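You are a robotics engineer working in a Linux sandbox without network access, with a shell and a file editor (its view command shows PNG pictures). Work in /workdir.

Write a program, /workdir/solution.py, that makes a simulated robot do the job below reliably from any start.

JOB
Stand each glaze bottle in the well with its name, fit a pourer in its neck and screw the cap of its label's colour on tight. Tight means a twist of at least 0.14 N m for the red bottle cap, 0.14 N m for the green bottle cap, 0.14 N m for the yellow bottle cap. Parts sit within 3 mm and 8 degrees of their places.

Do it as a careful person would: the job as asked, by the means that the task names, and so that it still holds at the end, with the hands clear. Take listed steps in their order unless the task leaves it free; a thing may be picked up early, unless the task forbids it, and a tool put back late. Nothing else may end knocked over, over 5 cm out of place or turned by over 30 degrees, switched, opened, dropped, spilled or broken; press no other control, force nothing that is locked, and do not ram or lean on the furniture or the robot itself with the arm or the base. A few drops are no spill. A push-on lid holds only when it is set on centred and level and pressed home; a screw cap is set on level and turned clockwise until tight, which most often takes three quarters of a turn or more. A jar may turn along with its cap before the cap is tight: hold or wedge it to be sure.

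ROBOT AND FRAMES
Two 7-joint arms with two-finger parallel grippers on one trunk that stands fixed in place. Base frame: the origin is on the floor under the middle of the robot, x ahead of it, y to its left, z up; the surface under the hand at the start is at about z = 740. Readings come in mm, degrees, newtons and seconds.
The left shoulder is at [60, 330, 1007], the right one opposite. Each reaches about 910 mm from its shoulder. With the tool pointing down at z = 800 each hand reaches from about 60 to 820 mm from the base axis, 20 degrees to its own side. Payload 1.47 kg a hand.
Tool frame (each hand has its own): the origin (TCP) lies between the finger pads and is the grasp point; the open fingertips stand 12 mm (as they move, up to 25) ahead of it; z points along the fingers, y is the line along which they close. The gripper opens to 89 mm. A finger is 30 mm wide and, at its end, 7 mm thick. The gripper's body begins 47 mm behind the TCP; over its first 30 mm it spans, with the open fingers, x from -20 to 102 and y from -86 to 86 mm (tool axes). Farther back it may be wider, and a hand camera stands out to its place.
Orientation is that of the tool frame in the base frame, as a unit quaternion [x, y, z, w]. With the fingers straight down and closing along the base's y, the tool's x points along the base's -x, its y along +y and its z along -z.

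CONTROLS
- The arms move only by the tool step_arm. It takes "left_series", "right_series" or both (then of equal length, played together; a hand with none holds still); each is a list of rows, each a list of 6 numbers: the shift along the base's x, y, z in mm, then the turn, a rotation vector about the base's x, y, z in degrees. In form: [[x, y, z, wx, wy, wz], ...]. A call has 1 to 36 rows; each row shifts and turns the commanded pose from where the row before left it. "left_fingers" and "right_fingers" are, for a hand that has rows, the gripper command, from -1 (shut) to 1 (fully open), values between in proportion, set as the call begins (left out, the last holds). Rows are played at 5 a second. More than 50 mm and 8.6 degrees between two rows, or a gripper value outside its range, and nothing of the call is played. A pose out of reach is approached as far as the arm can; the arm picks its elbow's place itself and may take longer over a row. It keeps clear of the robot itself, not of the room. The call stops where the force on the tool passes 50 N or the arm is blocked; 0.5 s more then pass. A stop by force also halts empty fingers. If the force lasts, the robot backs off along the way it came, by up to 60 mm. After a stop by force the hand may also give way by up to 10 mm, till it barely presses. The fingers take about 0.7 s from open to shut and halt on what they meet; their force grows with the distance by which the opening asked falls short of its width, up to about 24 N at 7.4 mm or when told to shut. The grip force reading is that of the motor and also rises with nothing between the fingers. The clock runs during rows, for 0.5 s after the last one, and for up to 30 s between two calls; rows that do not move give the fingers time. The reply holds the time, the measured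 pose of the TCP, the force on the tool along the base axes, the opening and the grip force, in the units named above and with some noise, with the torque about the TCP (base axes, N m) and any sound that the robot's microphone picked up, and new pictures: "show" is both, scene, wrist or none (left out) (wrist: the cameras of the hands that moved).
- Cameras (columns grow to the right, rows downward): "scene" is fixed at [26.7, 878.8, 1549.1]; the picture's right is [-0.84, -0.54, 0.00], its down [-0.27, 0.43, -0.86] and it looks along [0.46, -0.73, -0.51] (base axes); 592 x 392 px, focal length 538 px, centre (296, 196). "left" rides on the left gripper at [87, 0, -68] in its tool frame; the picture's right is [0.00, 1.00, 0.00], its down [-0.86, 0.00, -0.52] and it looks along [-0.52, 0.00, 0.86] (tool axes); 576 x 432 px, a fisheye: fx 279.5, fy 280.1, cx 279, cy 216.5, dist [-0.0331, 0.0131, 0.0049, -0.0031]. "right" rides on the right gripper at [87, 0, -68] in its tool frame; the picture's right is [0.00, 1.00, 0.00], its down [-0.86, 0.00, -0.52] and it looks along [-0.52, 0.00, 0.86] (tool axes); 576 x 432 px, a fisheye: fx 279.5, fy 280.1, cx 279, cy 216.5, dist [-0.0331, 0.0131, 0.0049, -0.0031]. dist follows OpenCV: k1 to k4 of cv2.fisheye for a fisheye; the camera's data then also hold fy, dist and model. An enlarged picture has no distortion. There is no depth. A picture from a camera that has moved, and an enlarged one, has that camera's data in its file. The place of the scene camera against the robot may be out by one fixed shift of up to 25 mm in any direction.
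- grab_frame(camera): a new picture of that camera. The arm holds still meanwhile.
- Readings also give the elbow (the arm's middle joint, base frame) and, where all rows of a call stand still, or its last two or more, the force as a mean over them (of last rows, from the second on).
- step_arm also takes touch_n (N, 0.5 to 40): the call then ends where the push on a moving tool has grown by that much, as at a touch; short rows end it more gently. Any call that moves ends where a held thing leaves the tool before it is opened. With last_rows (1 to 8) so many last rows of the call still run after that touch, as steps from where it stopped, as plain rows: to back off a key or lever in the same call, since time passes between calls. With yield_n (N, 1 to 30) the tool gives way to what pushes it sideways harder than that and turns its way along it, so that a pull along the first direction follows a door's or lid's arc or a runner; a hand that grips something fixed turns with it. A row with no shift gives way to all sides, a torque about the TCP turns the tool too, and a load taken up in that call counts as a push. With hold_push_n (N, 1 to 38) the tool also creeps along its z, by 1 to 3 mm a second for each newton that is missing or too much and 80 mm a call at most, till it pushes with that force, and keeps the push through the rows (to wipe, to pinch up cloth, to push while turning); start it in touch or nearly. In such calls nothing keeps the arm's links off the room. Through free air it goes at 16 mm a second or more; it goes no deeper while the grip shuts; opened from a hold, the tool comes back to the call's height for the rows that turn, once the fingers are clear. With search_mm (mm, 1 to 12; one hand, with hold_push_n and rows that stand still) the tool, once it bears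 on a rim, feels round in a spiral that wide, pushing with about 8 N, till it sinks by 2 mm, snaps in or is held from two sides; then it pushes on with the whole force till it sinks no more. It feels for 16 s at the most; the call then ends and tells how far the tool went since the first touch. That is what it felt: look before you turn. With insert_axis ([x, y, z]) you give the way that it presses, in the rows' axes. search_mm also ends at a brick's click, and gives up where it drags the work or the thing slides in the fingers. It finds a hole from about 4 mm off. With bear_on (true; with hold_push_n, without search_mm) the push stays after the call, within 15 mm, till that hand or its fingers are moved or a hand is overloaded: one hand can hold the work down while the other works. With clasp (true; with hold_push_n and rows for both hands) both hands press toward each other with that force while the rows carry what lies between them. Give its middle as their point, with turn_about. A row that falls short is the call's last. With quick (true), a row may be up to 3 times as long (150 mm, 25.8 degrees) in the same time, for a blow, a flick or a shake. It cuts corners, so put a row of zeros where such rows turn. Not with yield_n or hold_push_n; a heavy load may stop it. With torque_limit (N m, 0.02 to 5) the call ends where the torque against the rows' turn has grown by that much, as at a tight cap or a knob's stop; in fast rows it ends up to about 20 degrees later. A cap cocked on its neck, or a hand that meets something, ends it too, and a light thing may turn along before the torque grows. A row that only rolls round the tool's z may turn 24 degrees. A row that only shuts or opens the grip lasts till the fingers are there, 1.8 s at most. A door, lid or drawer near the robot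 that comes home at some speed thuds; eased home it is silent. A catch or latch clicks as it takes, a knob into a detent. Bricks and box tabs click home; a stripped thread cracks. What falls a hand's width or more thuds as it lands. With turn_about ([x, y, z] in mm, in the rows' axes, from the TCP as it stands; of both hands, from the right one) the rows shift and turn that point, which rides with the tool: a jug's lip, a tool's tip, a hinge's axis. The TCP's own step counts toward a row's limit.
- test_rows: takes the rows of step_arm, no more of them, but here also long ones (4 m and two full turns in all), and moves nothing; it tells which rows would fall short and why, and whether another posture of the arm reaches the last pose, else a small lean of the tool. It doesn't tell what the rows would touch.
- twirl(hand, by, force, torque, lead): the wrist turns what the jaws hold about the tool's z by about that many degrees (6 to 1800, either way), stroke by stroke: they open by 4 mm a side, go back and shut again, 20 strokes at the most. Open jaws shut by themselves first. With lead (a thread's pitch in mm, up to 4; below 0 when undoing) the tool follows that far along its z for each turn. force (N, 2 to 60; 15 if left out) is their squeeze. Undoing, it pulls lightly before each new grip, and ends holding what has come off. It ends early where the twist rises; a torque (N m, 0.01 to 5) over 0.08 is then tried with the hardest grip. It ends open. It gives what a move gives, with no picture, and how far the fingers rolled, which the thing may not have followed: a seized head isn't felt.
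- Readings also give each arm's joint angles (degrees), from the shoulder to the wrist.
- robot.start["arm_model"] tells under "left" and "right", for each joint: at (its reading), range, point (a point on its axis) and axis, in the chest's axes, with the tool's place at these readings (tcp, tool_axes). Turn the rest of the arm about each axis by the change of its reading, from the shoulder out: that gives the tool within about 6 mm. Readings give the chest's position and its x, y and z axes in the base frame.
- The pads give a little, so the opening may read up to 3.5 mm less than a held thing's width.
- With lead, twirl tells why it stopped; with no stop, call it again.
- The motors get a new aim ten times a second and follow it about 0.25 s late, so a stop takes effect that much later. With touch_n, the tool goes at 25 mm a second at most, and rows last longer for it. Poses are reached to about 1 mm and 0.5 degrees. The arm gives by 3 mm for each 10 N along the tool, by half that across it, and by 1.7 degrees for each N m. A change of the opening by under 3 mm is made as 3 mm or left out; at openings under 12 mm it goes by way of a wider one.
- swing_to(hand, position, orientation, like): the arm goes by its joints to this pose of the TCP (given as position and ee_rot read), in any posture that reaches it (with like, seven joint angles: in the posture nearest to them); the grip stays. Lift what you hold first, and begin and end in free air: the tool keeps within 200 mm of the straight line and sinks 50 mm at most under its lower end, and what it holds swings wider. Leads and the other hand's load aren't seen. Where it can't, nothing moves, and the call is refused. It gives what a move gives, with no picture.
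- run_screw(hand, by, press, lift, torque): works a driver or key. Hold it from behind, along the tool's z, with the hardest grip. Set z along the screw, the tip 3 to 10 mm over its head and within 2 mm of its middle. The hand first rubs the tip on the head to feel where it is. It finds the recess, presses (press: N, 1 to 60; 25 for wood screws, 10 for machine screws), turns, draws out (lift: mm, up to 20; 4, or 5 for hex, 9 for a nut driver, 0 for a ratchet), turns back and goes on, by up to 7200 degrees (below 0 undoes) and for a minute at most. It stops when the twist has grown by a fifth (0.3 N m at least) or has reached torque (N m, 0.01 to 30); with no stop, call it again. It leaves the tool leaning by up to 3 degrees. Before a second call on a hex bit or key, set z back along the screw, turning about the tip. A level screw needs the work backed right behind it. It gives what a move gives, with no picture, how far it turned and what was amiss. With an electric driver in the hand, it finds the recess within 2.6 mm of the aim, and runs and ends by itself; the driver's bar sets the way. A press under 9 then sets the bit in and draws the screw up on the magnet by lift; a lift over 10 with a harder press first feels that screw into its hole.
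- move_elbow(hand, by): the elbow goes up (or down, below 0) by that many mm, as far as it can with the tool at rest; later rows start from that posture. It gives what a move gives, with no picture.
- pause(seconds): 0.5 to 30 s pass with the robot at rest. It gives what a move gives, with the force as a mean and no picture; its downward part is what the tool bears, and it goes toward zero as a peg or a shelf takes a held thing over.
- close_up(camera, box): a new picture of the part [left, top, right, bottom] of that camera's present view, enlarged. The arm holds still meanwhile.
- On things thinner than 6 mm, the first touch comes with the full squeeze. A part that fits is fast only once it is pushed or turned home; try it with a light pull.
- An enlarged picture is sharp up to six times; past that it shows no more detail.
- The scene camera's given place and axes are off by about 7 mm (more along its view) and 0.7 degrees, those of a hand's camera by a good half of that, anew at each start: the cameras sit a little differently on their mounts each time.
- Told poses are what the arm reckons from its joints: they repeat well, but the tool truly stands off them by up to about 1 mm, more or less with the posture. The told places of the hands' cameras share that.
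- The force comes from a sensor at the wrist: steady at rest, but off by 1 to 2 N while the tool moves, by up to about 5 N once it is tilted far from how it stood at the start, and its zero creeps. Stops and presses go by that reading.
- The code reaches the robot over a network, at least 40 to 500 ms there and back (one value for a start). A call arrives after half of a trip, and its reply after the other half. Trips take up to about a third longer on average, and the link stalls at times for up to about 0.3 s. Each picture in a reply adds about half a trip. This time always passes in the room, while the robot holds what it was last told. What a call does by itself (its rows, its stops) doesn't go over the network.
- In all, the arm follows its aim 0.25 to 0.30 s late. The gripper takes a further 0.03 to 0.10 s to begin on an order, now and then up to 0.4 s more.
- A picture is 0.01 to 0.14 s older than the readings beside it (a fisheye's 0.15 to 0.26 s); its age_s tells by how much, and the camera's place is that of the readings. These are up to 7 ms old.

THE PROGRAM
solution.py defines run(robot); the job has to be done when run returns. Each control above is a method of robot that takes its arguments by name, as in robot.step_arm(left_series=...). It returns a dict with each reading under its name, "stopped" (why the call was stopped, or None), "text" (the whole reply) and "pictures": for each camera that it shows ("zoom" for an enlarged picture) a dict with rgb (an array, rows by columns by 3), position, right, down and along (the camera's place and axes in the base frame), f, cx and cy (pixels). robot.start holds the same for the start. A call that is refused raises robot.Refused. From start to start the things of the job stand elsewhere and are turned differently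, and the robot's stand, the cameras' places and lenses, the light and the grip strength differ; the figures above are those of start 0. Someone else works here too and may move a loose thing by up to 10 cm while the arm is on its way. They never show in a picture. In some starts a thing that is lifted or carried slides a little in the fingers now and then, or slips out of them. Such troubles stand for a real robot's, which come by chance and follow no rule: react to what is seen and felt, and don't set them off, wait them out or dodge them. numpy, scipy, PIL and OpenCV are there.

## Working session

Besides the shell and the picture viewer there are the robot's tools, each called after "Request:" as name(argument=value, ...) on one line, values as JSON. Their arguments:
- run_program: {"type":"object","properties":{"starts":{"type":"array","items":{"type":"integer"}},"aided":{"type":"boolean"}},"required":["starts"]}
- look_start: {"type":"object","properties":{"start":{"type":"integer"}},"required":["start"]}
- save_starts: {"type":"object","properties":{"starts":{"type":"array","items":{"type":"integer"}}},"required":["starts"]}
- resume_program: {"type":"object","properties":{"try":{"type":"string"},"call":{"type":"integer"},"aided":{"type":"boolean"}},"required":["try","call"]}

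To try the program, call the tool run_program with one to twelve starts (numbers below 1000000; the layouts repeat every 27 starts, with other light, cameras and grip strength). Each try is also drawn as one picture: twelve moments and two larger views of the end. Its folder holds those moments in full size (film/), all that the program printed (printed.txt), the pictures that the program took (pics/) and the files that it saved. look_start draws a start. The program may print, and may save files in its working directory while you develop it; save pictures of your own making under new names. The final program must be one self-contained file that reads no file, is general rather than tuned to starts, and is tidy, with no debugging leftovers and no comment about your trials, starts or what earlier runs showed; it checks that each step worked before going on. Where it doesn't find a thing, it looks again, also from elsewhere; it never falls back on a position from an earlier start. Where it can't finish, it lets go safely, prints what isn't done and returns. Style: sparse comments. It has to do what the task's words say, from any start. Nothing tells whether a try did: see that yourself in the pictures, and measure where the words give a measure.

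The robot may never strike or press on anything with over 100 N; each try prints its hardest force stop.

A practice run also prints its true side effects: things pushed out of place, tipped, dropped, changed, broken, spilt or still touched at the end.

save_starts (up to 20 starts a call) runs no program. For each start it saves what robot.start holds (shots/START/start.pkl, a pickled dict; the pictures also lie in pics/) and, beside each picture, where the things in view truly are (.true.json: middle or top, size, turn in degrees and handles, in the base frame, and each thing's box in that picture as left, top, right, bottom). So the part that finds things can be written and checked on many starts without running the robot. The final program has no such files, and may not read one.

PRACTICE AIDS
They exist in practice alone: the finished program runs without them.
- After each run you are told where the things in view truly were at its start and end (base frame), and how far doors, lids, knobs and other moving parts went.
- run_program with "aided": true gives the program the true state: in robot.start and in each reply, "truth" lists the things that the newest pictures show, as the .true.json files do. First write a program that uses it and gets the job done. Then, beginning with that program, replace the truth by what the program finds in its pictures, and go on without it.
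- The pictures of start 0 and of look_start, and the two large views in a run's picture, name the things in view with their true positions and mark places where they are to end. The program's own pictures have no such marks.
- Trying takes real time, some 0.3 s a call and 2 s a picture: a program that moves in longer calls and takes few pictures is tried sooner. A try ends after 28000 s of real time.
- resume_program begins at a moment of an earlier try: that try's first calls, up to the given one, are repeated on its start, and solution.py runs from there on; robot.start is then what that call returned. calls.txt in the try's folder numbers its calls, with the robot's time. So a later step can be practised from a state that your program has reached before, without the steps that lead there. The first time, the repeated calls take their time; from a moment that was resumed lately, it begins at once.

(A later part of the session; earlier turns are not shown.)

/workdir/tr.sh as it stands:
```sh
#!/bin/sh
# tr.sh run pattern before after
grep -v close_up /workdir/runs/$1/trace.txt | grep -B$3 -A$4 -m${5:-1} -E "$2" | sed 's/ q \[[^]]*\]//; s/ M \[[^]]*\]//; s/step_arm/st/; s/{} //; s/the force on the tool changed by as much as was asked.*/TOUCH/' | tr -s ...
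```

```bash
cd /workdir && cat src/60_scout.py src/40_parts.py
```

```text
# ---------------------------------------------------------------- finding things

class Scout:
    """Keeps the room's map: the rack, what stands around it, and the parts."""

    def __init__(self, hands, room):
        self.left, self.right = self.hands = hands
        self.room = room
        self.glimpsed = set()
        self.grid_shifts = itertools.cycle([(0, 0, 0), (-70, 60, 0), (50, -70, 0)])

    def wide_views(self):
        yield self.right.first_view
        yield self.left.first_view
        for hand, inward in itertools.product((self.right, self.left), (5, 30)):
            with suppress(Setback):
                hand.other.park()
                hand.travel(hand.rest_pose(inward) @ pose(rotation=turn(y=50)))
                yield hand.look(place(hand.tool, 400 * UP), 400)

    def find_bench(self):
        room, views, best = self.room, [], 0.55
        for view in self.wide_views():
            views.append(view)
            rack, share = find_rack(view)
            if share > best:
                room.rack, best = levelled(rack, TABLE + RACK_HEIGHT), share
            if room.rack is not None:
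                room.wall = next(filter(None, (find_wall(seen, room.rack) for seen in views)), None)
            note("bench", round(share, 2), rack[:3, 3], room.wall)
            if best > 0.85 and room.wall:
                break
        if room.rack is None:
            raise Setback("the rack is not in sight")

    def survey(self):
        room, views = self.room, []
        for hand in self.hands:
            with suppress(Setback):
                hand.call("move_elbow", hand=hand.name, by=150)
        self.find_bench()
        self.left.park()
        for hand, spots in ((self.left, ((180, 160), (-60, 220))),
                            (self.right, ((-80, -40), (180, -40), (220, -280), (-50, -280)))):
            if hand.rack is None:
                hand.calibrate()
            for spot in spots:
                point = place(room.rack, (*spot, -RACK_HEIGHT))
                with suppress(Setback):
                    hand.overlook(point, 470)
                    if spot[0] > 0:
                        views.append(hand.look(point, 400))
                        room.leaflet = find_leaflet(views, room.rack)
                    self.scan(hand, point, 250)
        KEEP["room"] = (room.rack, room.wells, room.wall, room.leaflet)
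        if len(room.wells) < len(COLOURS):
            raise Setback("the names on the wells could not be read")
        for colour in COLOURS:
            with suppress(Setback):
                self.find(BOTTLE, colour)

    def scan(self, hand, centre, radius, thorough=False):
        """Notes the parts around the centre that are not known yet; if thorough, fallen ones as well."""
        room, view = self.room, hand.look(centre, radius)
        sought = [(BOTTLE, False), (CAP, thorough), (POURER, thorough)]
        if thorough:
            sought.insert(1, (BOTTLE, True))
        for kind, fallen in sought:
            for colour, point in sightings(view, kind, fallen, centre, radius)[:12]:
                solids, seen = room.solids(), point + kind.showing(fallen) * UP
                below, above = distance(solids, [point - 12 * UP, point + 8 * UP])
                if below > 0 or above < 5 or not in_sight(seen[None], view.eye, solids):
                    continue
                if kind is BOTTLE and not fallen:
                    near = spokes(24)[spokes(24) @ (view.eye - point) >= 0]
                    colour = nearest_tint(view, point + 19 * near + 102 * UP, GLAZE_TINT)
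                leans = [] if kind is BOTTLE and fallen else [0]
                if fallen and room.lacks(kind, colour):
                    leans += kind.leans
                part = self.identify(hand, kind, colour, point, leans) if leans else None
                if part:
                    twins = [twin for twin in room.known(kind, colour) if colour and not twin.seated]
                    room.parts = [other for other in room.parts if other not in twins] + [part]

    def identify(self, hand, kind, colour, point, leans):
        """Such a part as a close view shows it at the point, in one of the leans; None if it does not."""
        def evidence(part):
            share = part.fit_resting([view], solids, 4.0 if kind is BOTTLE and not part.fallen else 6.0)
            return (share - 0.5) * len(part.outline(local(part.frame, view.eye)))

        view = hand.look(point + kind.showing(any(leans)) * UP, max(kind.width, kind.mark * any(leans)) + 20)
        solids = self.room.solids()
        headings = {0: range(0, 90, 18) if kind is BOTTLE else [0], 180: [0]}
        part = max((resting(kind, colour, point, heading, tilt) for tilt in leans
                    for heading in headings.get(tilt, range(0, 360, 20))), key=evidence)
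        share = part.fit_resting([view], solids, 3.0)
        note("confirm", part, part.middle, round(bearing(part.frame[:3, 0])), "lean", round(lean(part.frame)), round(share, 2))
        if share < 0.6:
            return None
        broadside = abs(unit(view.eye - part.middle) @ part.frame[:3, 2]) < 0.22
        if kind is CAP and broadside and colour not in self.glimpsed:
            self.glimpsed.add(colour)   # the next view may show which end is the open one
            return None
        return part

    def lookouts(self, near):
        if near is not None:
            for offset in ((0, 0), (-100, 100), (-100, -100), (110, 30)):
                yield np.array([*(near[:2] + offset), TABLE])
        yield from place(self.room.rack, [(0, -70, 0), (0, 70, 0)])
        shift = next(self.grid_shifts)
        for y, x in itertools.product((-320, -130, 60, 250), (-130, 50, 230)):
            yield place(self.room.rack, np.add((x, y, -RACK_HEIGHT), shift))

    def search(self, kind, colour, near=None):
        """Looks around till such a part is no longer missing."""
        for point in self.lookouts(near):
            if not self.room.lacks(kind, colour):
                break
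            hand = min(self.hands, key=lambda hand: length(point - hand.linkage.shoulder))
            with suppress(Setback):
                hand.overlook(point, 400)
                self.scan(hand, point, 220, thorough=True)

    def find(self, kind, colour=None):
        """The loose parts of this kind and colour; first looks for whatever is missing."""
        room = self.room
        while room.lost:
            self.search(room.lost[0].kind, room.lost[0].colour, room.lost[0].middle)
            room.lost.pop(0)
        self.search(kind, colour)
        if not room.known(kind, colour):
            raise Setback(f"no {Part(kind, colour, None)} is in sight")
        return room.known(kind, colour)

    def locate(self, part, views):
        """Measures a resting part anew; the last view has to show that it is still there."""
        was, solids = part.frame, self.room.solids([part])
        share = part.fit_resting(views[-1:], solids)
        if share < 0.38:
            note("locate", part, round(share, 2), part.frame[:3, 3], change(was, part.frame)[[0, 1, 5]])
            part.frame = was
            raise Setback(f"the {part} is not where it was")
        part.fit_resting(views, solids, 2.5)
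        note("locate", part, round(share, 2), part.frame[:3, 3], change(was, part.frame)[[0, 1, 5]])
        return part.frame

    def sight(self, hand, part, point):
        """The pose of a seated part, from a close view of that point on it."""
        view = hand.look(point, 25)
        try:
            return self.locate(part, [view])
        except Setback:
            self.inspect(hand, part, view)
            return levelled(part.frame, part.frame[2, 3])

    def measure_slide(self, hand):
        """Measures how far the held part has slid down in the fingers since it was last seen."""
        part, view = hand.part, hand.look_at(hand.part)
        kind, solids, expected = part.kind, self.room.solids([part]), view.tool @ hand.held
        frame, best = expected, 0.0
        for start in [*np.arange(0, kind.height - kind.hold + kind.depth, 4.5), -4.5]:
            trial = Part(kind, part.colour, shifted(expected, -start * UP))
            share = trial.fit([view], solids, (0.1, 1, 4, 0, 0, 0), 3.5, turn(z=bearing(view.tool[:3, 0])))
            if share > max(best, 0.45) and trial.frame[2, 3] < expected[2, 3] + 7:
                frame, best = trial.frame, share
            if best > 0.75:
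                break
        note("slide", part, round(best, 2), change(expected, frame)[:3] @ turn(z=bearing(view.tool[:3, 0])))
        KEEP.setdefault("holds", []).append((REC.n, kind.name, part.colour, hand.held))
        pinched_off = kind is POURER and hand.width < (hand.firm_width or 0) - 0.65
        if hand.firm_width and (pinched_off or not best):
            hand.firm_width = None
            raise Setback(f"the {part} has turned in the fingers")
        hand.held = np.linalg.inv(view.tool) @ frame
        part.frame = hand.tool @ hand.held
        return expected[2, 3] - frame[2, 3]

    def inspect(self, hand, part, view):
        """Measures place and lean of a part that was put down, from that view and new ones."""
        expected, solids, start = part.frame, self.room.solids([part]), hand.tool
        for offset in ((0, 0, 0), (-25, 20, -25), (-25, -20, -25)):
            if any(offset):
                hand.go(start @ pose(offset))
            views = [view, view := hand.look_at(part)]
            part.frame = expected
            share = part.fit(views, solids, (2, 2, 3, 4, 4, 3 * (part.kind is BOTTLE)), 4.0)
            note("inspect", part, round(share, 2), change(expected, part.frame), part.middle)
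            if share > 0.5:
                return
        part.frame = expected
        self.room.lose(part)
        raise Setback(f"the {part} is not where it was put")


# ---------------------------------------------------------------- the parts
# A part's frame is at the middle of its foot, with z toward its top.

GLAZE_CUE = {"red": np.array([0.2, -0.8, 0.0]), "green": WARM, "yellow": HUE["red"]}
GLAZE_TINT = {"red": (-1.2, 0.95, 0.55), "green": (0.0, 0.25, 2.1), "yellow": (-0.4, 1.15, 1.35)}


def drum(lower, upper, cue, eye, count=48, swell=0.0):
    """The silhouette of a round body between two rims (radius, z); its side swells past rounded rims."""
    edges = []
    for (radius, z), end in ((lower, -1), (upper, 1)):
        rim = circle(radius, z, cue, count)
        near = facing(rim, eye)
        rim[near, 2] = end * UP
        edges.append(rim[near != (end * (eye[2] - z) > 0)])
    if length(eye[:2]) > lower[0] + 0.2 * abs(eye[2]):
        spread = np.degrees(np.arccos(lower[0] / length(eye[:2])))
        for side in (turn(z=bearing(eye) + sign * spread)[:, 0] for sign in (-1, 1)):
            edges.append(line(*((radius + swell) * side + z * UP for radius, z in (lower, upper)), side, cue, 2))
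    return np.concatenate(edges)


def bottle_outline(colour, eye):
    middle, half, rounding = 49 * UP, np.array([20.0, 20.0, 46.0]), 2.9
    faces = np.r_[np.eye(3), -np.eye(3)]
    slant = [unit(eye - middle - (half + rounding) * normal) @ normal for normal in faces]
    edges = [drum((15.5, 110.5), (15.5, 112.5), -WARM, eye), drum((11.8, 126), (11.8, 127.8), ANY, eye, 30)]
    if eye[2] > 135:
        edges.append(circle(9.05, 128, ANY, 48))
    for a, b in itertools.permutations(range(6), 2):
        corner, along = middle + half * (faces[a] + faces[b]), np.cross(faces[a], faces[b]) * half
        if slant[a] > 0 >= slant[b] and along.any():
            across = np.cross(unit(along), unit(eye - corner))
            corner = corner + rounding * unit(across)
            cue = GLAZE_CUE[colour] if slant[a] > 0.75 else ANY
            edges.append(line(corner - along, corner + along, across, cue, 3 / length(across) ** 2))
    for normal, seen in zip(faces, slant):
        if seen > 0.25 and not normal[2]:
            face, across = 23.2 * normal, 18.5 * np.cross(UP, normal)
            band = rectangle(face + 84.6 * UP, across, 8.2 * UP, HUE[colour], 2.5)
            edges += [rectangle(face + 60.5 * UP, across, 15.8 * UP, (-0.3, 0.3, 0.8), 2.5),
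                      band[band[:, 2, 2] > -0.5]]
    return np.concatenate(edges)


def pourer_outline(colour, eye):
    hole = [circle(2.75, 24, -BRIGHT, 40)] if unit(eye - 24 * UP)[2] > 0.1 else []
    return np.concatenate([*hole, drum((6.45, 12), (5.87, 23.5), ANY, eye, 24),
                           drum((11.95, 9), (11.95, 12), ANY, eye), drum((8.3, 0.5), (8.3, 9), ANY, eye, 30, 0.4)])


def cap_outline(colour, eye):
    edges = drum((16.7, 0.55), (16.7, 34.35), HUE[colour], eye, 60, 0.23)
    edges[edges[:, 0, 2] > 34.3, 3] = ANY   # glare may take the colour from the top
    return np.concatenate([edges, circle(13.5, 0, -BRIGHT, 48)]) if unit(eye)[2] < -0.15 else edges


@dataclass(frozen=True, eq=False)
class Kind:
    name: str
    outline: object
    prisms: tuple
    bulk: list
    width: float    # where the fingers take it,
    hold: float     # how high over its foot that is,
    depth: float    # how far behind the fingertips,
    floor: float    # how low a fingertip may come,
    run_in: float   # and from how far they close in
    entry: float    # how far it sinks from the rim of its place to its seat
    leans: tuple    # in which it can lie when it has fallen,
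    mark: float     # and how far from its foot is what then catches the eye

    @property
    def height(self):
        return self.prisms[-1][-1]

    def showing(self, fallen):
        """How high over the surface it shows most plainly from above."""
        return 13 if self is POURER else self.width if fallen else self.height

    @property
    def waist(self):
        """The width of its widest piece, and how high the middle of that is."""
        x, _, radius, bottom, top = max(self.prisms, key=lambda prism: prism[0] + prism[2])
        return 2 * (x + radius), (bottom + top) / 2


BOTTLE = Kind("bottle", bottle_outline,
              ((21, 21, 2, 0, 98), (0, 0, 19, 98, 107), (0, 0, 15, 107, 113), (0, 0, 12, 113, 128)),
              balls((-13, 13), (-13, 13), (12, 37, 62, 87), 14) + [(0, 0, 115, 16)],
              width=46, hold=84, depth=14, floor=50, run_in=85, entry=WELL_DEPTH, leans=(90,), mark=84)
POURER = Kind("pourer", pourer_outline, ((0, 0, 8.5, 0, 9), (0, 0, 12, 9, 12), (0, 0, 6, 12, 24)),
              [(0, 0, 11, 13)],
              width=12, hold=19.2, depth=5, floor=14, run_in=50, entry=9, leans=(67, 90, 117, 180), mark=11)
CAP = Kind("cap", cap_outline, ((0, 0, 16.7, 0, 35),), balls((-7, 7), (-7, 7), (9, 26), 10),
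           width=33.5, hold=22, depth=10, floor=3, run_in=55, entry=8.5, leans=(90, 180), mark=17.5)


@dataclass(eq=False)
class Part:
    kind: Kind
    colour: str
    frame: np.ndarray
    seated: bool = False
    fallen: bool = False

    def __str__(self):
        return f"{self.colour or 'white'} {self.kind.name}"

    @property
    def middle(self):
        return place(self.frame, self.kind.height / 2 * UP)

    @property
    def top(self):
        return place(self.frame, self.kind.height * UP)

    @property
    def lowest(self):
        aside, upward = np.abs(self.frame[2, :2]), self.frame[2, 2]
        return self.frame[2, 3] + min(z * upward - aside @ (x, y) - radius * length(aside)
                                      for x, y, radius, *ends in self.kind.prisms for z in ends)

    @property
    def width(self):
        return self.kind.waist[0] if self.fallen else self.kind.width

    def solids(self):
        return [Solid(self.frame, *prism) for prism in self.kind.prisms]

    def outline(self, eye):
        edges = self.kind.outline(self.colour, eye)
        return edges[in_sight(edges[:, 0], eye, [Solid(np.eye(4), *prism) for prism in self.kind.prisms])]

    def spins(self):
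        """The turns about its own axis after which it looks the same."""
        return [pose(rotation=turn(z=angle)) for angle in range(0, 360, 90 if self.kind is BOTTLE else 15)]

    def fit(self, views, solids, slack, reach, axes=np.eye(3)):
        """Refines the pose, with that slack along and about the axes; returns the share of the outline found."""
        pivot = pose(place(self.frame, self.kind.hold * UP), axes)
        rest = np.linalg.inv(pivot) @ self.frame
        self.frame, share = fit(views, self.outline, lambda state: pivot @ nudge(state) @ rest,
                                np.maximum(slack, 0.003), (reach, 0.6 * reach, 1.5, 1.2, 1.2), solids)
        return share

    def fit_resting(self, views, solids, reach=4.0):
        if self.fallen:
            return self.fit(views, solids, (reach, reach, 0.4, 1, 1, 15), reach)
        return self.fit(views, solids, (reach, reach, 1, 0, 0, 12 * (self.kind is BOTTLE)), reach)

    def holds(self, tilts=None):
        """Tool poses, in the part's frame, in which the fingers take it."""
        kind, holds = self.kind, []
        for tilt in tilts or (0, 10, -10, 20, -20, 30, -30, 40, 50, 58) + (5, -5) * (kind is not BOTTLE):
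            sine, cosine = np.abs(turn(y=tilt)[2, [0, 2]])
            lowest = kind.floor + kind.depth * cosine
            # How far from the pad's lower side the part is held; the slightest tilt serves close to a wall.
            inset = 22 if abs(tilt) == 5 else np.clip((kind.hold - lowest) / (sine + 1e-9), 6, 15)
            pad = np.array([np.sign(tilt) * (inset - 15), 0, fingertip(kind.width) - kind.depth])
            hold = pose(max(kind.hold, lowest + inset * sine) * UP, pointing(0, tilt)) @ pose(-pad)
            holds += [spin @ hold for spin in self.spins()]
        return np.array(holds)

    def waist_holds(self):
        """Tool poses, in the part's frame, in which the fingers take it from above however it lies."""
        width, height = self.kind.waist
        around = [pose(height * UP, pointing(0, tilt)) for tilt in range(0, 360, 10)]
        by_the_ends = [pose(height * UP, turn(x=side)) for side in (90, -90) if self.kind is CAP]
        holds = np.array([hold @ pose((aside, 0, 0.19 * width - fingertip(width)))
                          for hold in around + by_the_ends for aside in (0, -8, 8)])
        body = np.array([ball for ball in hand_balls(width) if ball[2] < -60])
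        holds = holds[[np.all(distance(self.solids(), place(self.frame @ hold, body[:, :3])) > body[:, 3] + 4)
                       for hold in holds]]
        holds = (np.array(self.spins())[:, None] @ holds).reshape(-1, 4, 4)
        return holds[from_above(self.frame @ holds)]


def resting(kind, colour, point, heading, tilt):
    """Such a part in that lean on a level surface, with its mark over this point of the surface."""
    frame = pose(point, turn(z=heading) @ turn(y=tilt)) @ pose(-kind.mark * UP)
    part = Part(kind, colour, frame, fallen=tilt > 0)
    part.frame = shifted(frame, (point[2] - part.lowest) * UP)
    return part


def ring_means(image, inner, outer, step, sectors=1):
    """The image's mean over each sector of a ring around every pixel."""
    count = int(np.ceil(outer / step))
    offsets = mesh((-count, -count), (count + 1, count + 1), 1.0, 0.0) * step
    ring = (length(offsets) >= inner) & (length(offsets) <= outer)
    sector = (bearing(offsets) % 360 * sectors / 360).astype(int)
    masks = [(ring & (sector == k)).astype(np.float32) for k in range(sectors)]
    return np.array([cv2.filter2D(image.astype(np.float32), -1, mask / mask.sum()) for mask in masks])


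def hue_masks(tints):
    _, red, yellow = np.moveaxis(tints, -1, 0)
    return {"red": (red > 0.45) & (yellow < 0.2), "green": (red < -0.3) & (yellow > 0.15),
            "yellow": (yellow > 1.0) & (np.abs(red - 0.1) < 0.17)}


def sightings(view, kind, fallen, centre, radius):
    """Colours, and points level with the centre, at which parts of this kind seem to rest, the likeliest first."""
    step = 1.5
    level = kind.showing(fallen)
    points = mesh(centre[:2] - radius - 25, centre[:2] + radius + 25, step, centre[2] + level)
    shown = view.shows(points)
    tints = (tint(view.colours(points)) - table_tint(view)) * shown[..., None]
    blue = blueness(tints)
    if kind is CAP:
        scores = {colour: ring_means(mask, 0, 16, step)[0] - ring_means(mask, 19, 24, step)[0] - 0.55
                  for colour, mask in hue_masks(tints).items()}
    elif kind is POURER:
        around = np.sort(ring_means(blue, 17, 22, step, 6), 0)
        dye = ring_means(np.abs(tints[..., 1] + 0.08), 0, 10, step)[0]
        scores = {None: ring_means(blue, 3, 10.5, step)[0] - np.maximum(around[-1], -0.6) - dye - 0.2}
    elif fallen:
        scores = {colour: ring_means(mask, 0, 20, step)[0] - 0.22 for colour, mask in hue_masks(tints).items()}
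    else:
        rim = ring_means(blue - 1.5 * np.maximum(tints[..., 1], -0.17), 9.7, 11.6, step, 6).min(0)
        bore = ring_means(blue + 2 * np.abs(tints[..., 1] + 0.2), 0, 7.5, step)[0]
        scores = {None: np.minimum(rim - bore - 0.25, rim + 0.1) - 0.1}
    shown &= length(points[..., :2] - centre[:2]) < radius
    found = []
    for colour, score in scores.items():
        score = cv2.GaussianBlur(score, (0, 0), 0.7)
        peaks = (score > 0) & (score == ndimage.maximum_filter(score, 21)) & shown
        found += [(value, colour, point - level * UP) for value, point in zip(score[peaks], points[peaks])]
    return [entry[1:] for entry in sorted(found, key=lambda entry: -entry[0])]
```

```bash
cd /workdir && ./tr.sh 033_start343 "SETBACK" 45 12
```

```text
256 st r {'touch_n': 8} 398.4 [624.4, -79.6, 927.1] F [0.0, -0.4, -1.8] w 12.4 
257 st r {'touch_n': 8} 399.4 [623.8, -78.7, 926.9] F [0.1, -0.4, -1.9] w 12.4 
258 st r {'touch_n': 10} 402.0 [624.1, -78.9, 911.6] F [-2.6, -1.3, 7.6] w 12.4 
 # lower white pourer [ 0.17 0.22 -1.54]
259 st r {'right_fingers': -0.40674157303370795} 403.9 [623.9, -78.9, 911.5] F [-0.1, -0.5, -1.8] w 26.0 
260 pause r 405.2 [623.9, -78.9, 911.6] F [-0.2, -0.3, -1.7] w 26.0 
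262 st r 407.3 [615.1, -47.5, 943.1] F [-0.1, -0.6, -1.9] w 26.0 
263 pause r 408.5 [615.4, -47.8, 943.6] F [-0.1, -0.6, -1.8] w 26.0 
 # inspect white pourer 0.81 [-0.05 -0.08 -0.3 -0.53 0.41 -0. ] [625.44 -84.62 881.8 ]
 # STEP screw its cap on yellow
 # grasp yellow cap [ 763.66 -471.75] right 14 11 tilt 20 open 55.5
 # way 3 2
265 swing_to r 413.9 [331.4, -202.7, 899.7] F [-0.3, -0.2, 0.4] w 26.0 
266 swing_to r 417.0 [764.2, -448.1, 828.0] F [-0.4, -0.1, -0.5] w 26.0 
267 st r {'right_fingers': 0.247191011235955} 418.6 [764.1, -448.0, 827.7] F [-0.2, 0.0, -0.7] w 55.2 
268 pause r 419.9 [764.1, -448.0, 827.7] F [-0.3, -0.1, -0.7] w 55.2 
 # locate yellow cap 1.0 [ 762.16 -471.45 739.7 ] [-1.5 0.31 0. ]
270 st r {'touch_n': 6} 422.3 [761.4, -456.1, 804.5] F [-0.4, -0.2, -0.7] w 55.2 
271 pause r 423.6 [761.3, -456.0, 804.1] F [-0.5, -0.1, -0.8] w 55.2 
 # locate yellow cap 1.0 [ 762.09 -471.46 739.65] [-0.07 -0.01 0. ]
273 st r {'touch_n': 6} 426.2 [762.7, -466.5, 775.1] F [-0.5, 0.3, -0.5] w 55.2 
274 pause r 427.5 [762.9, -466.8, 775.2] F [-0.5, 0.2, -0.7] w 55.2 
 # locate yellow cap 0.91 [ 762.04 -471.44 739.68] [-0.05 0.02 -0. ]
276 st r {'touch_n': 8} 429.1 [761.5, -466.5, 775.6] F [-0.3, 0.0, -0.6] w 55.2 
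277 st r {'touch_n': 8} 430.2 [761.4, -466.6, 775.2] F [-0.3, -0.1, -0.7] w 55.2 
278 st r {'touch_n': 8} 431.2 [763.0, -466.5, 774.7] F [-0.4, -0.1, -0.6] w 55.2 
279 st r {'touch_n': 8} 432.2 [761.8, -466.5, 775.6] F [-0.2, -0.2, -0.9] w 55.2 
280 st r {'right_fingers': -1.0} 433.9 [762.0, -466.5, 775.6] F [-0.3, 0.0, -0.8] w 33.6 
281 st r 436.1 [761.9, -465.7, 835.8] F [-0.7, 0.1, -1.1] w 33.6 
282 pause r 437.4 [761.7, -466.2, 836.0] F [-0.3, -0.1, -0.9] w 33.6 
 # slide yellow cap 0.72 [-0.01 -0.1 -0.01]
284 st r 443.0 [561.0, -280.3, 958.2] F [-0.6, 0.0, 0.3] w 32.3 
285 pause r 444.3 [561.5, -280.3, 958.2] F [-0.6, -0.1, 0.2] w 32.3 
 # slide yellow cap 0.75 [ 0.01 -0.01 -0.03]
 # locate yellow pourer 0.9 [ 626.02 -244.65 870.99] [-0.46 -0.26 0. ]
288 st r {'touch_n': 10} 450.6 [627.1, -249.3, 945.3] F [0.0, -0.1, 1.1] w 32.3 
289 st r {'touch_n': 8} 452.3 [625.7, -249.1, 923.8] F [-0.1, -0.1, 1.4] w 32.3 
290 st r {'touch_n': 8} 453.3 [626.4, -250.0, 923.3] F [0.1, 0.1, 1.0] w 32.3 
291 st r {'touch_n': 10} 455.7 [627.0, -249.5, 914.6] F [-0.2, 0.1, 1.6] w 32.3 stopped in row 8 (right hand): TOUCH
 # lower yellow cap [0.72 0.08 4.46]
292 st r {'right_fingers': 0.0674157303370786} 457.2 [627.1, -249.5, 914.6] F [-0.2, -0.1, 1.4] w 47.7 
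293 pause r 458.5 [627.1, -249.5, 914.6] F [-0.2, -0.2, 1.2] w 47.7 
295 st r 460.6 [626.0, -269.0, 965.6] F [-0.2, -0.1, 1.1] w 47.7 
296 pause r 461.9 [626.0, -268.6, 965.3] F [0.0, -0.1, 1.4] w 47.7 
 # inspect yellow cap 0.52 [ 0.17 -1.84 -0.86 3.97 2.18 -0. ] [ 626.86 -247.7 890.77]
 # SETBACK the yellow cap does not sit right
 # STEP screw its cap on green
 # grasp green cap [ 761.99 -232.83] right 1 1 tilt 0 open 55.5
 # way 9 2
298 swing_to r 467.7 [742.4, -235.8, 921.9] F [-0.1, 0.1, 0.4] w 47.7 
299 swing_to r 469.8 [762.6, -232.6, 832.8] F [-0.2, 0.1, 0.4] w 47.7 
300 st r {'right_fingers': 0.247191011235955} 472.0 [762.5, -232.6, 832.8] F [-0.2, 0.1, 0.3] w 55.6 
301 pause r 473.4 [762.5, -232.6, 832.8] F [-0.2, 0.1, 0.3] w 55.6 
 # locate green cap 1.0 [ 761.62 -233.7 739.83] [-0.37 -0.88 0. ]
303 st r {'touch_n': 6} 475.8 [761.3, -233.9, 805.5] F [0.0, 0.2, 0.1] w 55.6 
304 pause r 477.0 [761.3, -234.0, 805.6] F [-0.1, 0.1, 0.2] w 55.6 
 # locate green cap 1.0 [ 761.45 -233.71 739.49] [-0.17 -0.01 -0. ]
306 st r {'touch_n': 6} 479.6 [761.4, -233.9, 776.4] F [-0.1, -0.1, 0.3] w 55.6 
```

```bash
cd /workdir && cat show.py && python3 show.py 420 4 033_start343:283,286,287,294,297 && ls runs/033_start343 | head -20
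```

```text
from lib import *
import sys
ims=[]; size=int(sys.argv[1]); n=int(sys.argv[2])
for a in sys.argv[3:]:
    run,calls=a.split(':'); D=getrun(run)
    for c in calls.split(','):
        p=min(D['pics'],key=lambda p:abs(p['call']-int(c)-.1))
        im=cv2.resize((255*(rgb(p)['rgb']/255)**0.7).astype(np.uint8),(size,size),interpolation=cv2.INTER_AREA)
        cv2.putText(im,f"{run.split('t')[-1]}:{p['call']}",(3,14),0,.5,(0,255,255),1); ims.append(im)
save('a.png',grid(ims,n))
calls.txt
film
film.png
log.pkl
pics
printed.txt
solution.py
trace.txt
```

View /workdir/tmp/a.png

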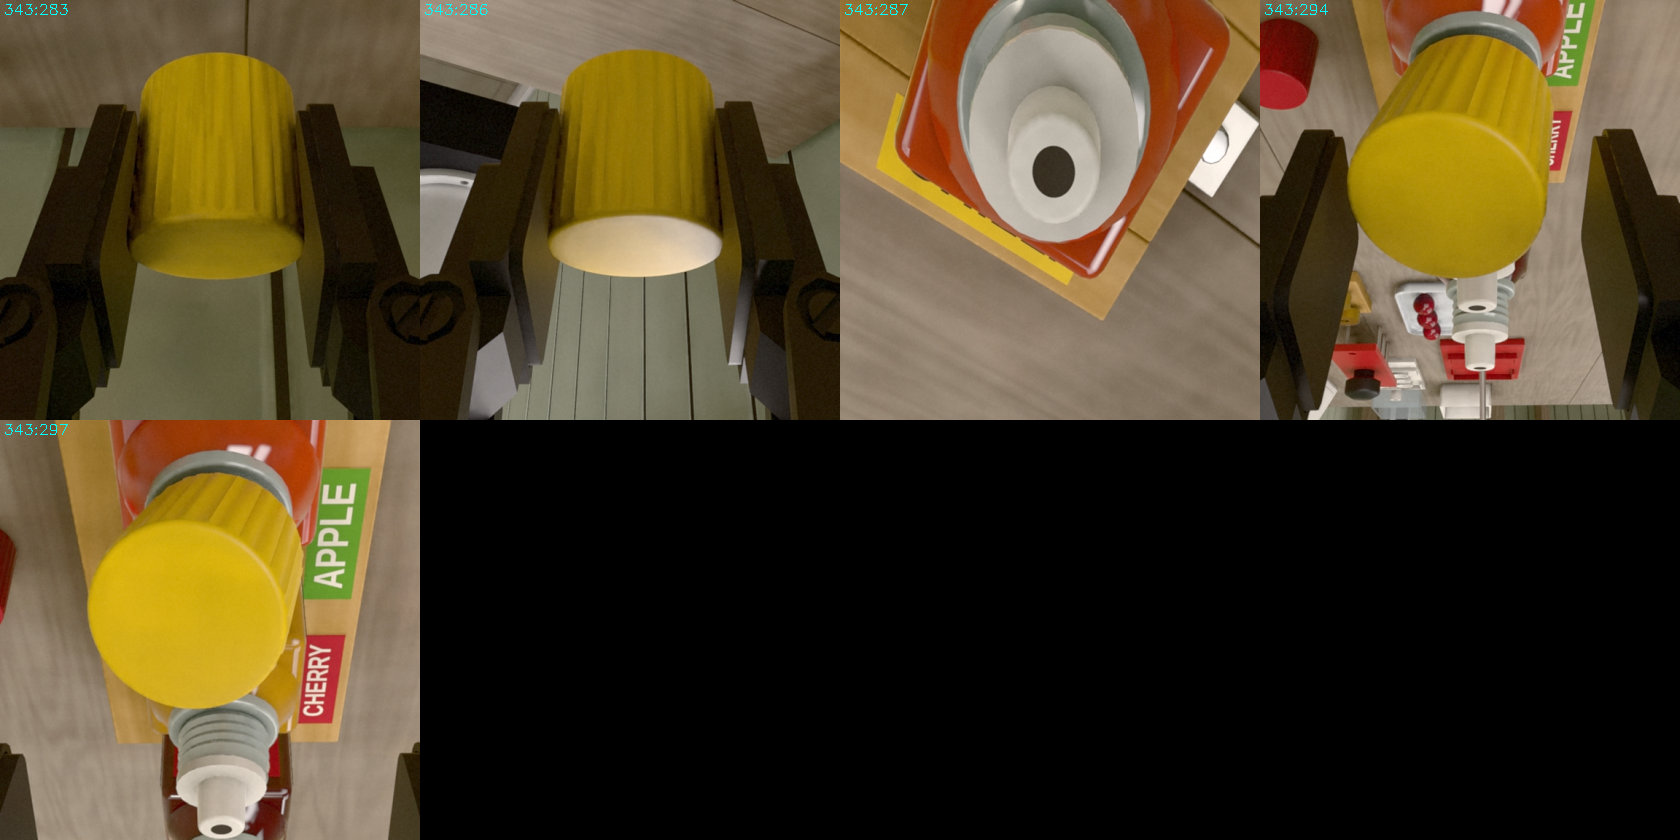

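```bash
cd /workdir && for k in cap pourer bottle; do echo $k; grep -h "# lower .* $k" runs/02[4-9]*/trace.txt runs/03*/trace.txt | sed 's/.*\[//; s/\]//' | python3 -c "
import sys,numpy as np
a=np.array([[float(x) for x in l.split()] for l in sys.stdin]); print(len(a)); print(np.sort(a[:,2]).round(1).tolist())"; done; grep -h "# inspect .* cap" runs/031*/trace.txt runs/033*/trace.txt | sed 's/[][]/ /g' | awk '{printf "%.1f/%.1f ", $14, sqrt($9*$9+$10*$10)}'
```

```text
cap
199
[-4.6, -4.3, -3.5, -2.5, -2.0, -1.5, -1.4, -0.9, -0.9, -0.8, -0.7, -0.6, -0.6, -0.5, -0.5, -0.5, -0.4, -0.4, -0.4, -0.4, -0.3, -0.3, -0.3, -0.3, -0.2, -0.2, -0.2, -0.2, -0.2, -0.1, -0.1, -0.1, -0.1, -0.1, -0.0, -0.0, -0.0, -0.0, -0.0, -0.0, -0.0, -0.0, -0.0, -0.0, 0.0, 0.1, 0.1, 0.1, 0.1, 0.1, 0.1, 0.1, 0.1, 0.1, 0.1, 0.1, 0.1, 0.2, 0.2, 0.2, 0.2, 0.2, 0.2, 0.2, 0.2, 0.2, 0.2, 0.2, 0.2, 0.2, 0.2, 0.3, 0.3, 0.3, 0.3, 0.3, 0.3, 0.3, 0.3, 0.3, 0.3, 0.3, 0.3, 0.3, 0.3, 0.3, 0.3, 0.3, 0.4, 0.4, 0.4, 0.4, 0.4, 0.4, 0.4, 0.4, 0.4, 0.4, 0.4, 0.4, 0.4, 0.4, 0.4, 0.4, 0.4, 0.4, 0.4, 0.4, 0.5, 0.5, 0.5, 0.5, 0.5, 0.5, 0.5, 0.5, 0.5, 0.5, 0.5, 0.5, 0.5, 0.5, 0.6, 0.6, 0.6, 0.6, 0.6, 0.6, 0.6, 0.6, 0.6, 0.6, 0.6, 0.6, 0.6, 0.6, 0.6, 0.6, 0.6, 0.6, 0.6, 0.6, 0.6, 0.6, 0.7, 0.7, 0.7, 0.7, 0.7, 0.7, 0.7, 0.7, 0.7, 0.8, 0.8, 0.8, 0.8, 0.8, 0.8, 0.8, 0.8, 0.8, 0.8, 0.8, 0.8, 0.8, 0.8, 0.8, 0.8, 0.9, 0.9, 0.9, 0.9, 0.9, 0.9, 0.9, 0.9, 0.9, 0.9, 1.0, 1.0, 1.0, 1.0, 1.0, 1.0, 1.0, 1.0, 1.1, 1.2, 1.2, 1.2, 1.2, 1.2, 1.2, 1.3, 1.5, 1.5, 1.6, 4.5]
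pourer
206
[-4.7, -3.3, -2.1, -1.5, -1.5, -1.4, -1.4, -1.4, -1.2, -1.2, -0.9, -0.9, -0.8, -0.8, -0.8, -0.7, -0.7, -0.7, -0.7, -0.7, -0.6, -0.6, -0.6, -0.6, -0.6, -0.6, -0.6, -0.6, -0.6, -0.6, -0.6, -0.6, -0.6, -0.5, -0.5, -0.5, -0.5, -0.5, -0.5, -0.5, -0.5, -0.5, -0.5, -0.5, -0.4, -0.4, -0.4, -0.4, -0.4, -0.4, -0.4, -0.4, -0.4, -0.4, -0.4, -0.4, -0.4, -0.4, -0.4, -0.4, -0.4, -0.4, -0.4, -0.4, -0.4, -0.4, -0.3, -0.3, -0.3, -0.3, -0.3, -0.3, -0.3, -0.3, -0.3, -0.3, -0.3, -0.3, -0.3, -0.3, -0.3, -0.3, -0.3, -0.3, -0.3, -0.2, -0.2, -0.2, -0.2, -0.2, -0.2, -0.2, -0.2, -0.2, -0.2, -0.2, -0.2, -0.2, -0.2, -0.2, -0.2, -0.2, -0.2, -0.2, -0.2, -0.2, -0.2, -0.1, -0.1, -0.1, -0.1, -0.1, -0.1, -0.1, -0.1, -0.1, -0.1, -0.1, -0.1, -0.1, -0.0, -0.0, -0.0, -0.0, -0.0, -0.0, -0.0, -0.0, -0.0, -0.0, -0.0, 0.0, 0.0, 0.0, 0.0, 0.0, 0.0, 0.1, 0.1, 0.1, 0.1, 0.1, 0.1, 0.1, 0.1, 0.1, 0.1, 0.1, 0.1, 0.1, 0.1, 0.1, 0.1, 0.2, 0.2, 0.2, 0.2, 0.2, 0.2, 0.2, 0.2, 0.2, 0.2, 0.2, 0.2, 0.2, 0.3, 0.3, 0.3, 0.3, 0.3, 0.3, 0.3, 0.3, 0.4, 0.4, 0.4, 0.4, 0.4, 0.4, 0.4, 0.4, 0.4, 0.4, 0.4, 0.4, 0.4, 0.5, 0.5, 0.5, 0.5, 0.5, 0.6, 0.6, 0.6, 0.7, 0.9, 1.0, 1.0, 1.0, 1.4, 1.4, 2.1, 2.1, 13.0, 21.9]
bottle
213
[-0.7, -0.7, -0.7, -0.6, -0.6, -0.6, -0.5, -0.5, -0.5, -0.4, -0.4, -0.4, -0.4, -0.4, -0.4, -0.4, -0.4, -0.4, -0.4, -0.3, -0.3, -0.3, -0.3, -0.3, -0.3, -0.3, -0.3, -0.3, -0.3, -0.2, -0.2, -0.2, -0.2, -0.2, -0.2, -0.2, -0.2, -0.2, -0.2, -0.2, -0.2, -0.2, -0.2, -0.2, -0.2, -0.2, -0.1, -0.1, -0.1, -0.1, -0.1, -0.1, -0.1, -0.1, -0.1, -0.1, -0.1, -0.1, -0.1, -0.1, -0.1, -0.1, -0.1, -0.1, -0.1, -0.1, -0.1, -0.1, -0.1, -0.1, -0.0, -0.0, -0.0, -0.0, -0.0, -0.0, -0.0, -0.0, -0.0, -0.0, -0.0, -0.0, -0.0, -0.0, -0.0, -0.0, -0.0, 0.0, 0.0, 0.0, 0.0, 0.0, 0.0, 0.0, 0.0, 0.0, 0.0, 0.0, 0.0, 0.0, 0.0, 0.0, 0.0, 0.0, 0.0, 0.0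, 0.0, 0.0, 0.0, 0.0, 0.0, 0.0, 0.0, 0.1, 0.1, 0.1, 0.1, 0.1, 0.1, 0.1, 0.1, 0.1, 0.1, 0.1, 0.1, 0.1, 0.1, 0.1, 0.1, 0.1, 0.1, 0.1, 0.1, 0.1, 0.1, 0.1, 0.1, 0.1, 0.2, 0.2, 0.2, 0.2, 0.2, 0.2, 0.2, 0.2, 0.2, 0.2, 0.2, 0.2, 0.2, 0.2, 0.2, 0.2, 0.2, 0.2, 0.2, 0.2, 0.2, 0.2, 0.3, 0.3, 0.3, 0.3, 0.3, 0.3, 0.3, 0.3, 0.3, 0.3, 0.3, 0.3, 0.3, 0.3, 0.3, 0.3, 0.3, 0.4, 0.4, 0.4, 0.4, 0.4, 0.4, 0.4, 0.4, 0.4, 0.4, 0.4, 0.4, 0.4, 0.5, 0.5, 0.5, 0.5, 0.5, 0.6, 0.6, 0.7, 0.8, 0.8, 3.1, 3.6, 3.7, 3.7, 4.7, 6.0, 29.6, 30.0, 30.2, 30.2, 30.3, 30.5, 31.3]
892.8/0.6 883.5/0.1 892.3/0.8 883.5/0.3 892.4/0.4 883.4/0.4 892.0/0.3 882.7/0.6 891.9/0.1 883.5/0.2 891.7/2.0 884.0/0.3 892.5/0.4 883.7/0.2 893.3/0.8 883.9/0.9 893.4/0.9 883.9/0.8 892.1/1.5 882.5/0.5 891.5/0.1 883.0/0.3 891.8/0.1 883.7/0.1 892.2/0.2 883.0/0.2 891.8/0.4 883.5/0.5 892.2/0.6 883.3/0.4 892.4/0.5 883.1/0.6 892.3/0.2 883.2/0.1 892.4/0.4 883.1/0.7 892.8/0.1 884.0/0.5 892.7/0.4 883.7/0.1 892.8/0.3 883.5/0.2 892.6/0.1 883.5/0.1 892.5/1.7 883.5/0.0 892.4/0.1 883.5/0.2 892.4/1.3 884.1/0.2 892.1/0.3 884.0/0.4 892.3/0.2 884.2/0.5 893.4/0.2 884.2/0.5 893.1/0.2 883.5/0.6 893.2/0.3 883.6/0.1 892.7/1.3 883.4/0.1 891.9/0.5 883.6/0.2 892.5/0.1 883.4/0.2 891.8/0.6 882.7/0.5 891.2/3.1 883.6/0.3 891.9/0.0 884.0/0.1 892.2/0.6 883.8/0.4 891.9/0.7 883.9/0.6 892.4/0.1 883.9/0.2 892.2/0.2 883.2/0.1 892.1/1.5 881.9/0.2 891.9/0.1 881.7/1.0 892.1/0.3 883.0/0.1 892.0/0.4 883.2/0.5 891.7/0.1 883.4/0.3 893.2/0.2 883.8/0.2 892.9/0.4 884.3/0.2 893.0/0.7 884.2/0.5 891.9/0.3 882.8/0.2 892.1/0.1 883.3/0.2 892.0/1.2 883.2/0.6 892.3/1.4 883.2/0.3 892.3/1.6 882.9/0.5 892.1/0.4 883.0/0.1 892.6/0.1 882.5/0.1 892.6/0.3 882.3/0.6 892.9/1.0 883.9/0.0 892.6/0.2 884.5/0.2 892.4/0.6 884.5/0.1 892.6/0.2 883.6/0.3 891.0/0.6 882.3/0.4 891.5/0.6 882.2/0.3 891.0/0.4 882.8/0.7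 893.3/0.2 884.5/0.2 893.3/1.3 884.4/0.2 893.5/0.5 884.0/0.1 890.8/4.5 891.8/0.4 882.7/0.2 891.3/0.4 882.6/0.3 891.6/0.9 883.8/0.5 892.8/1.6 883.4/0.7 892.3/0.4 883.5/0.2 
```

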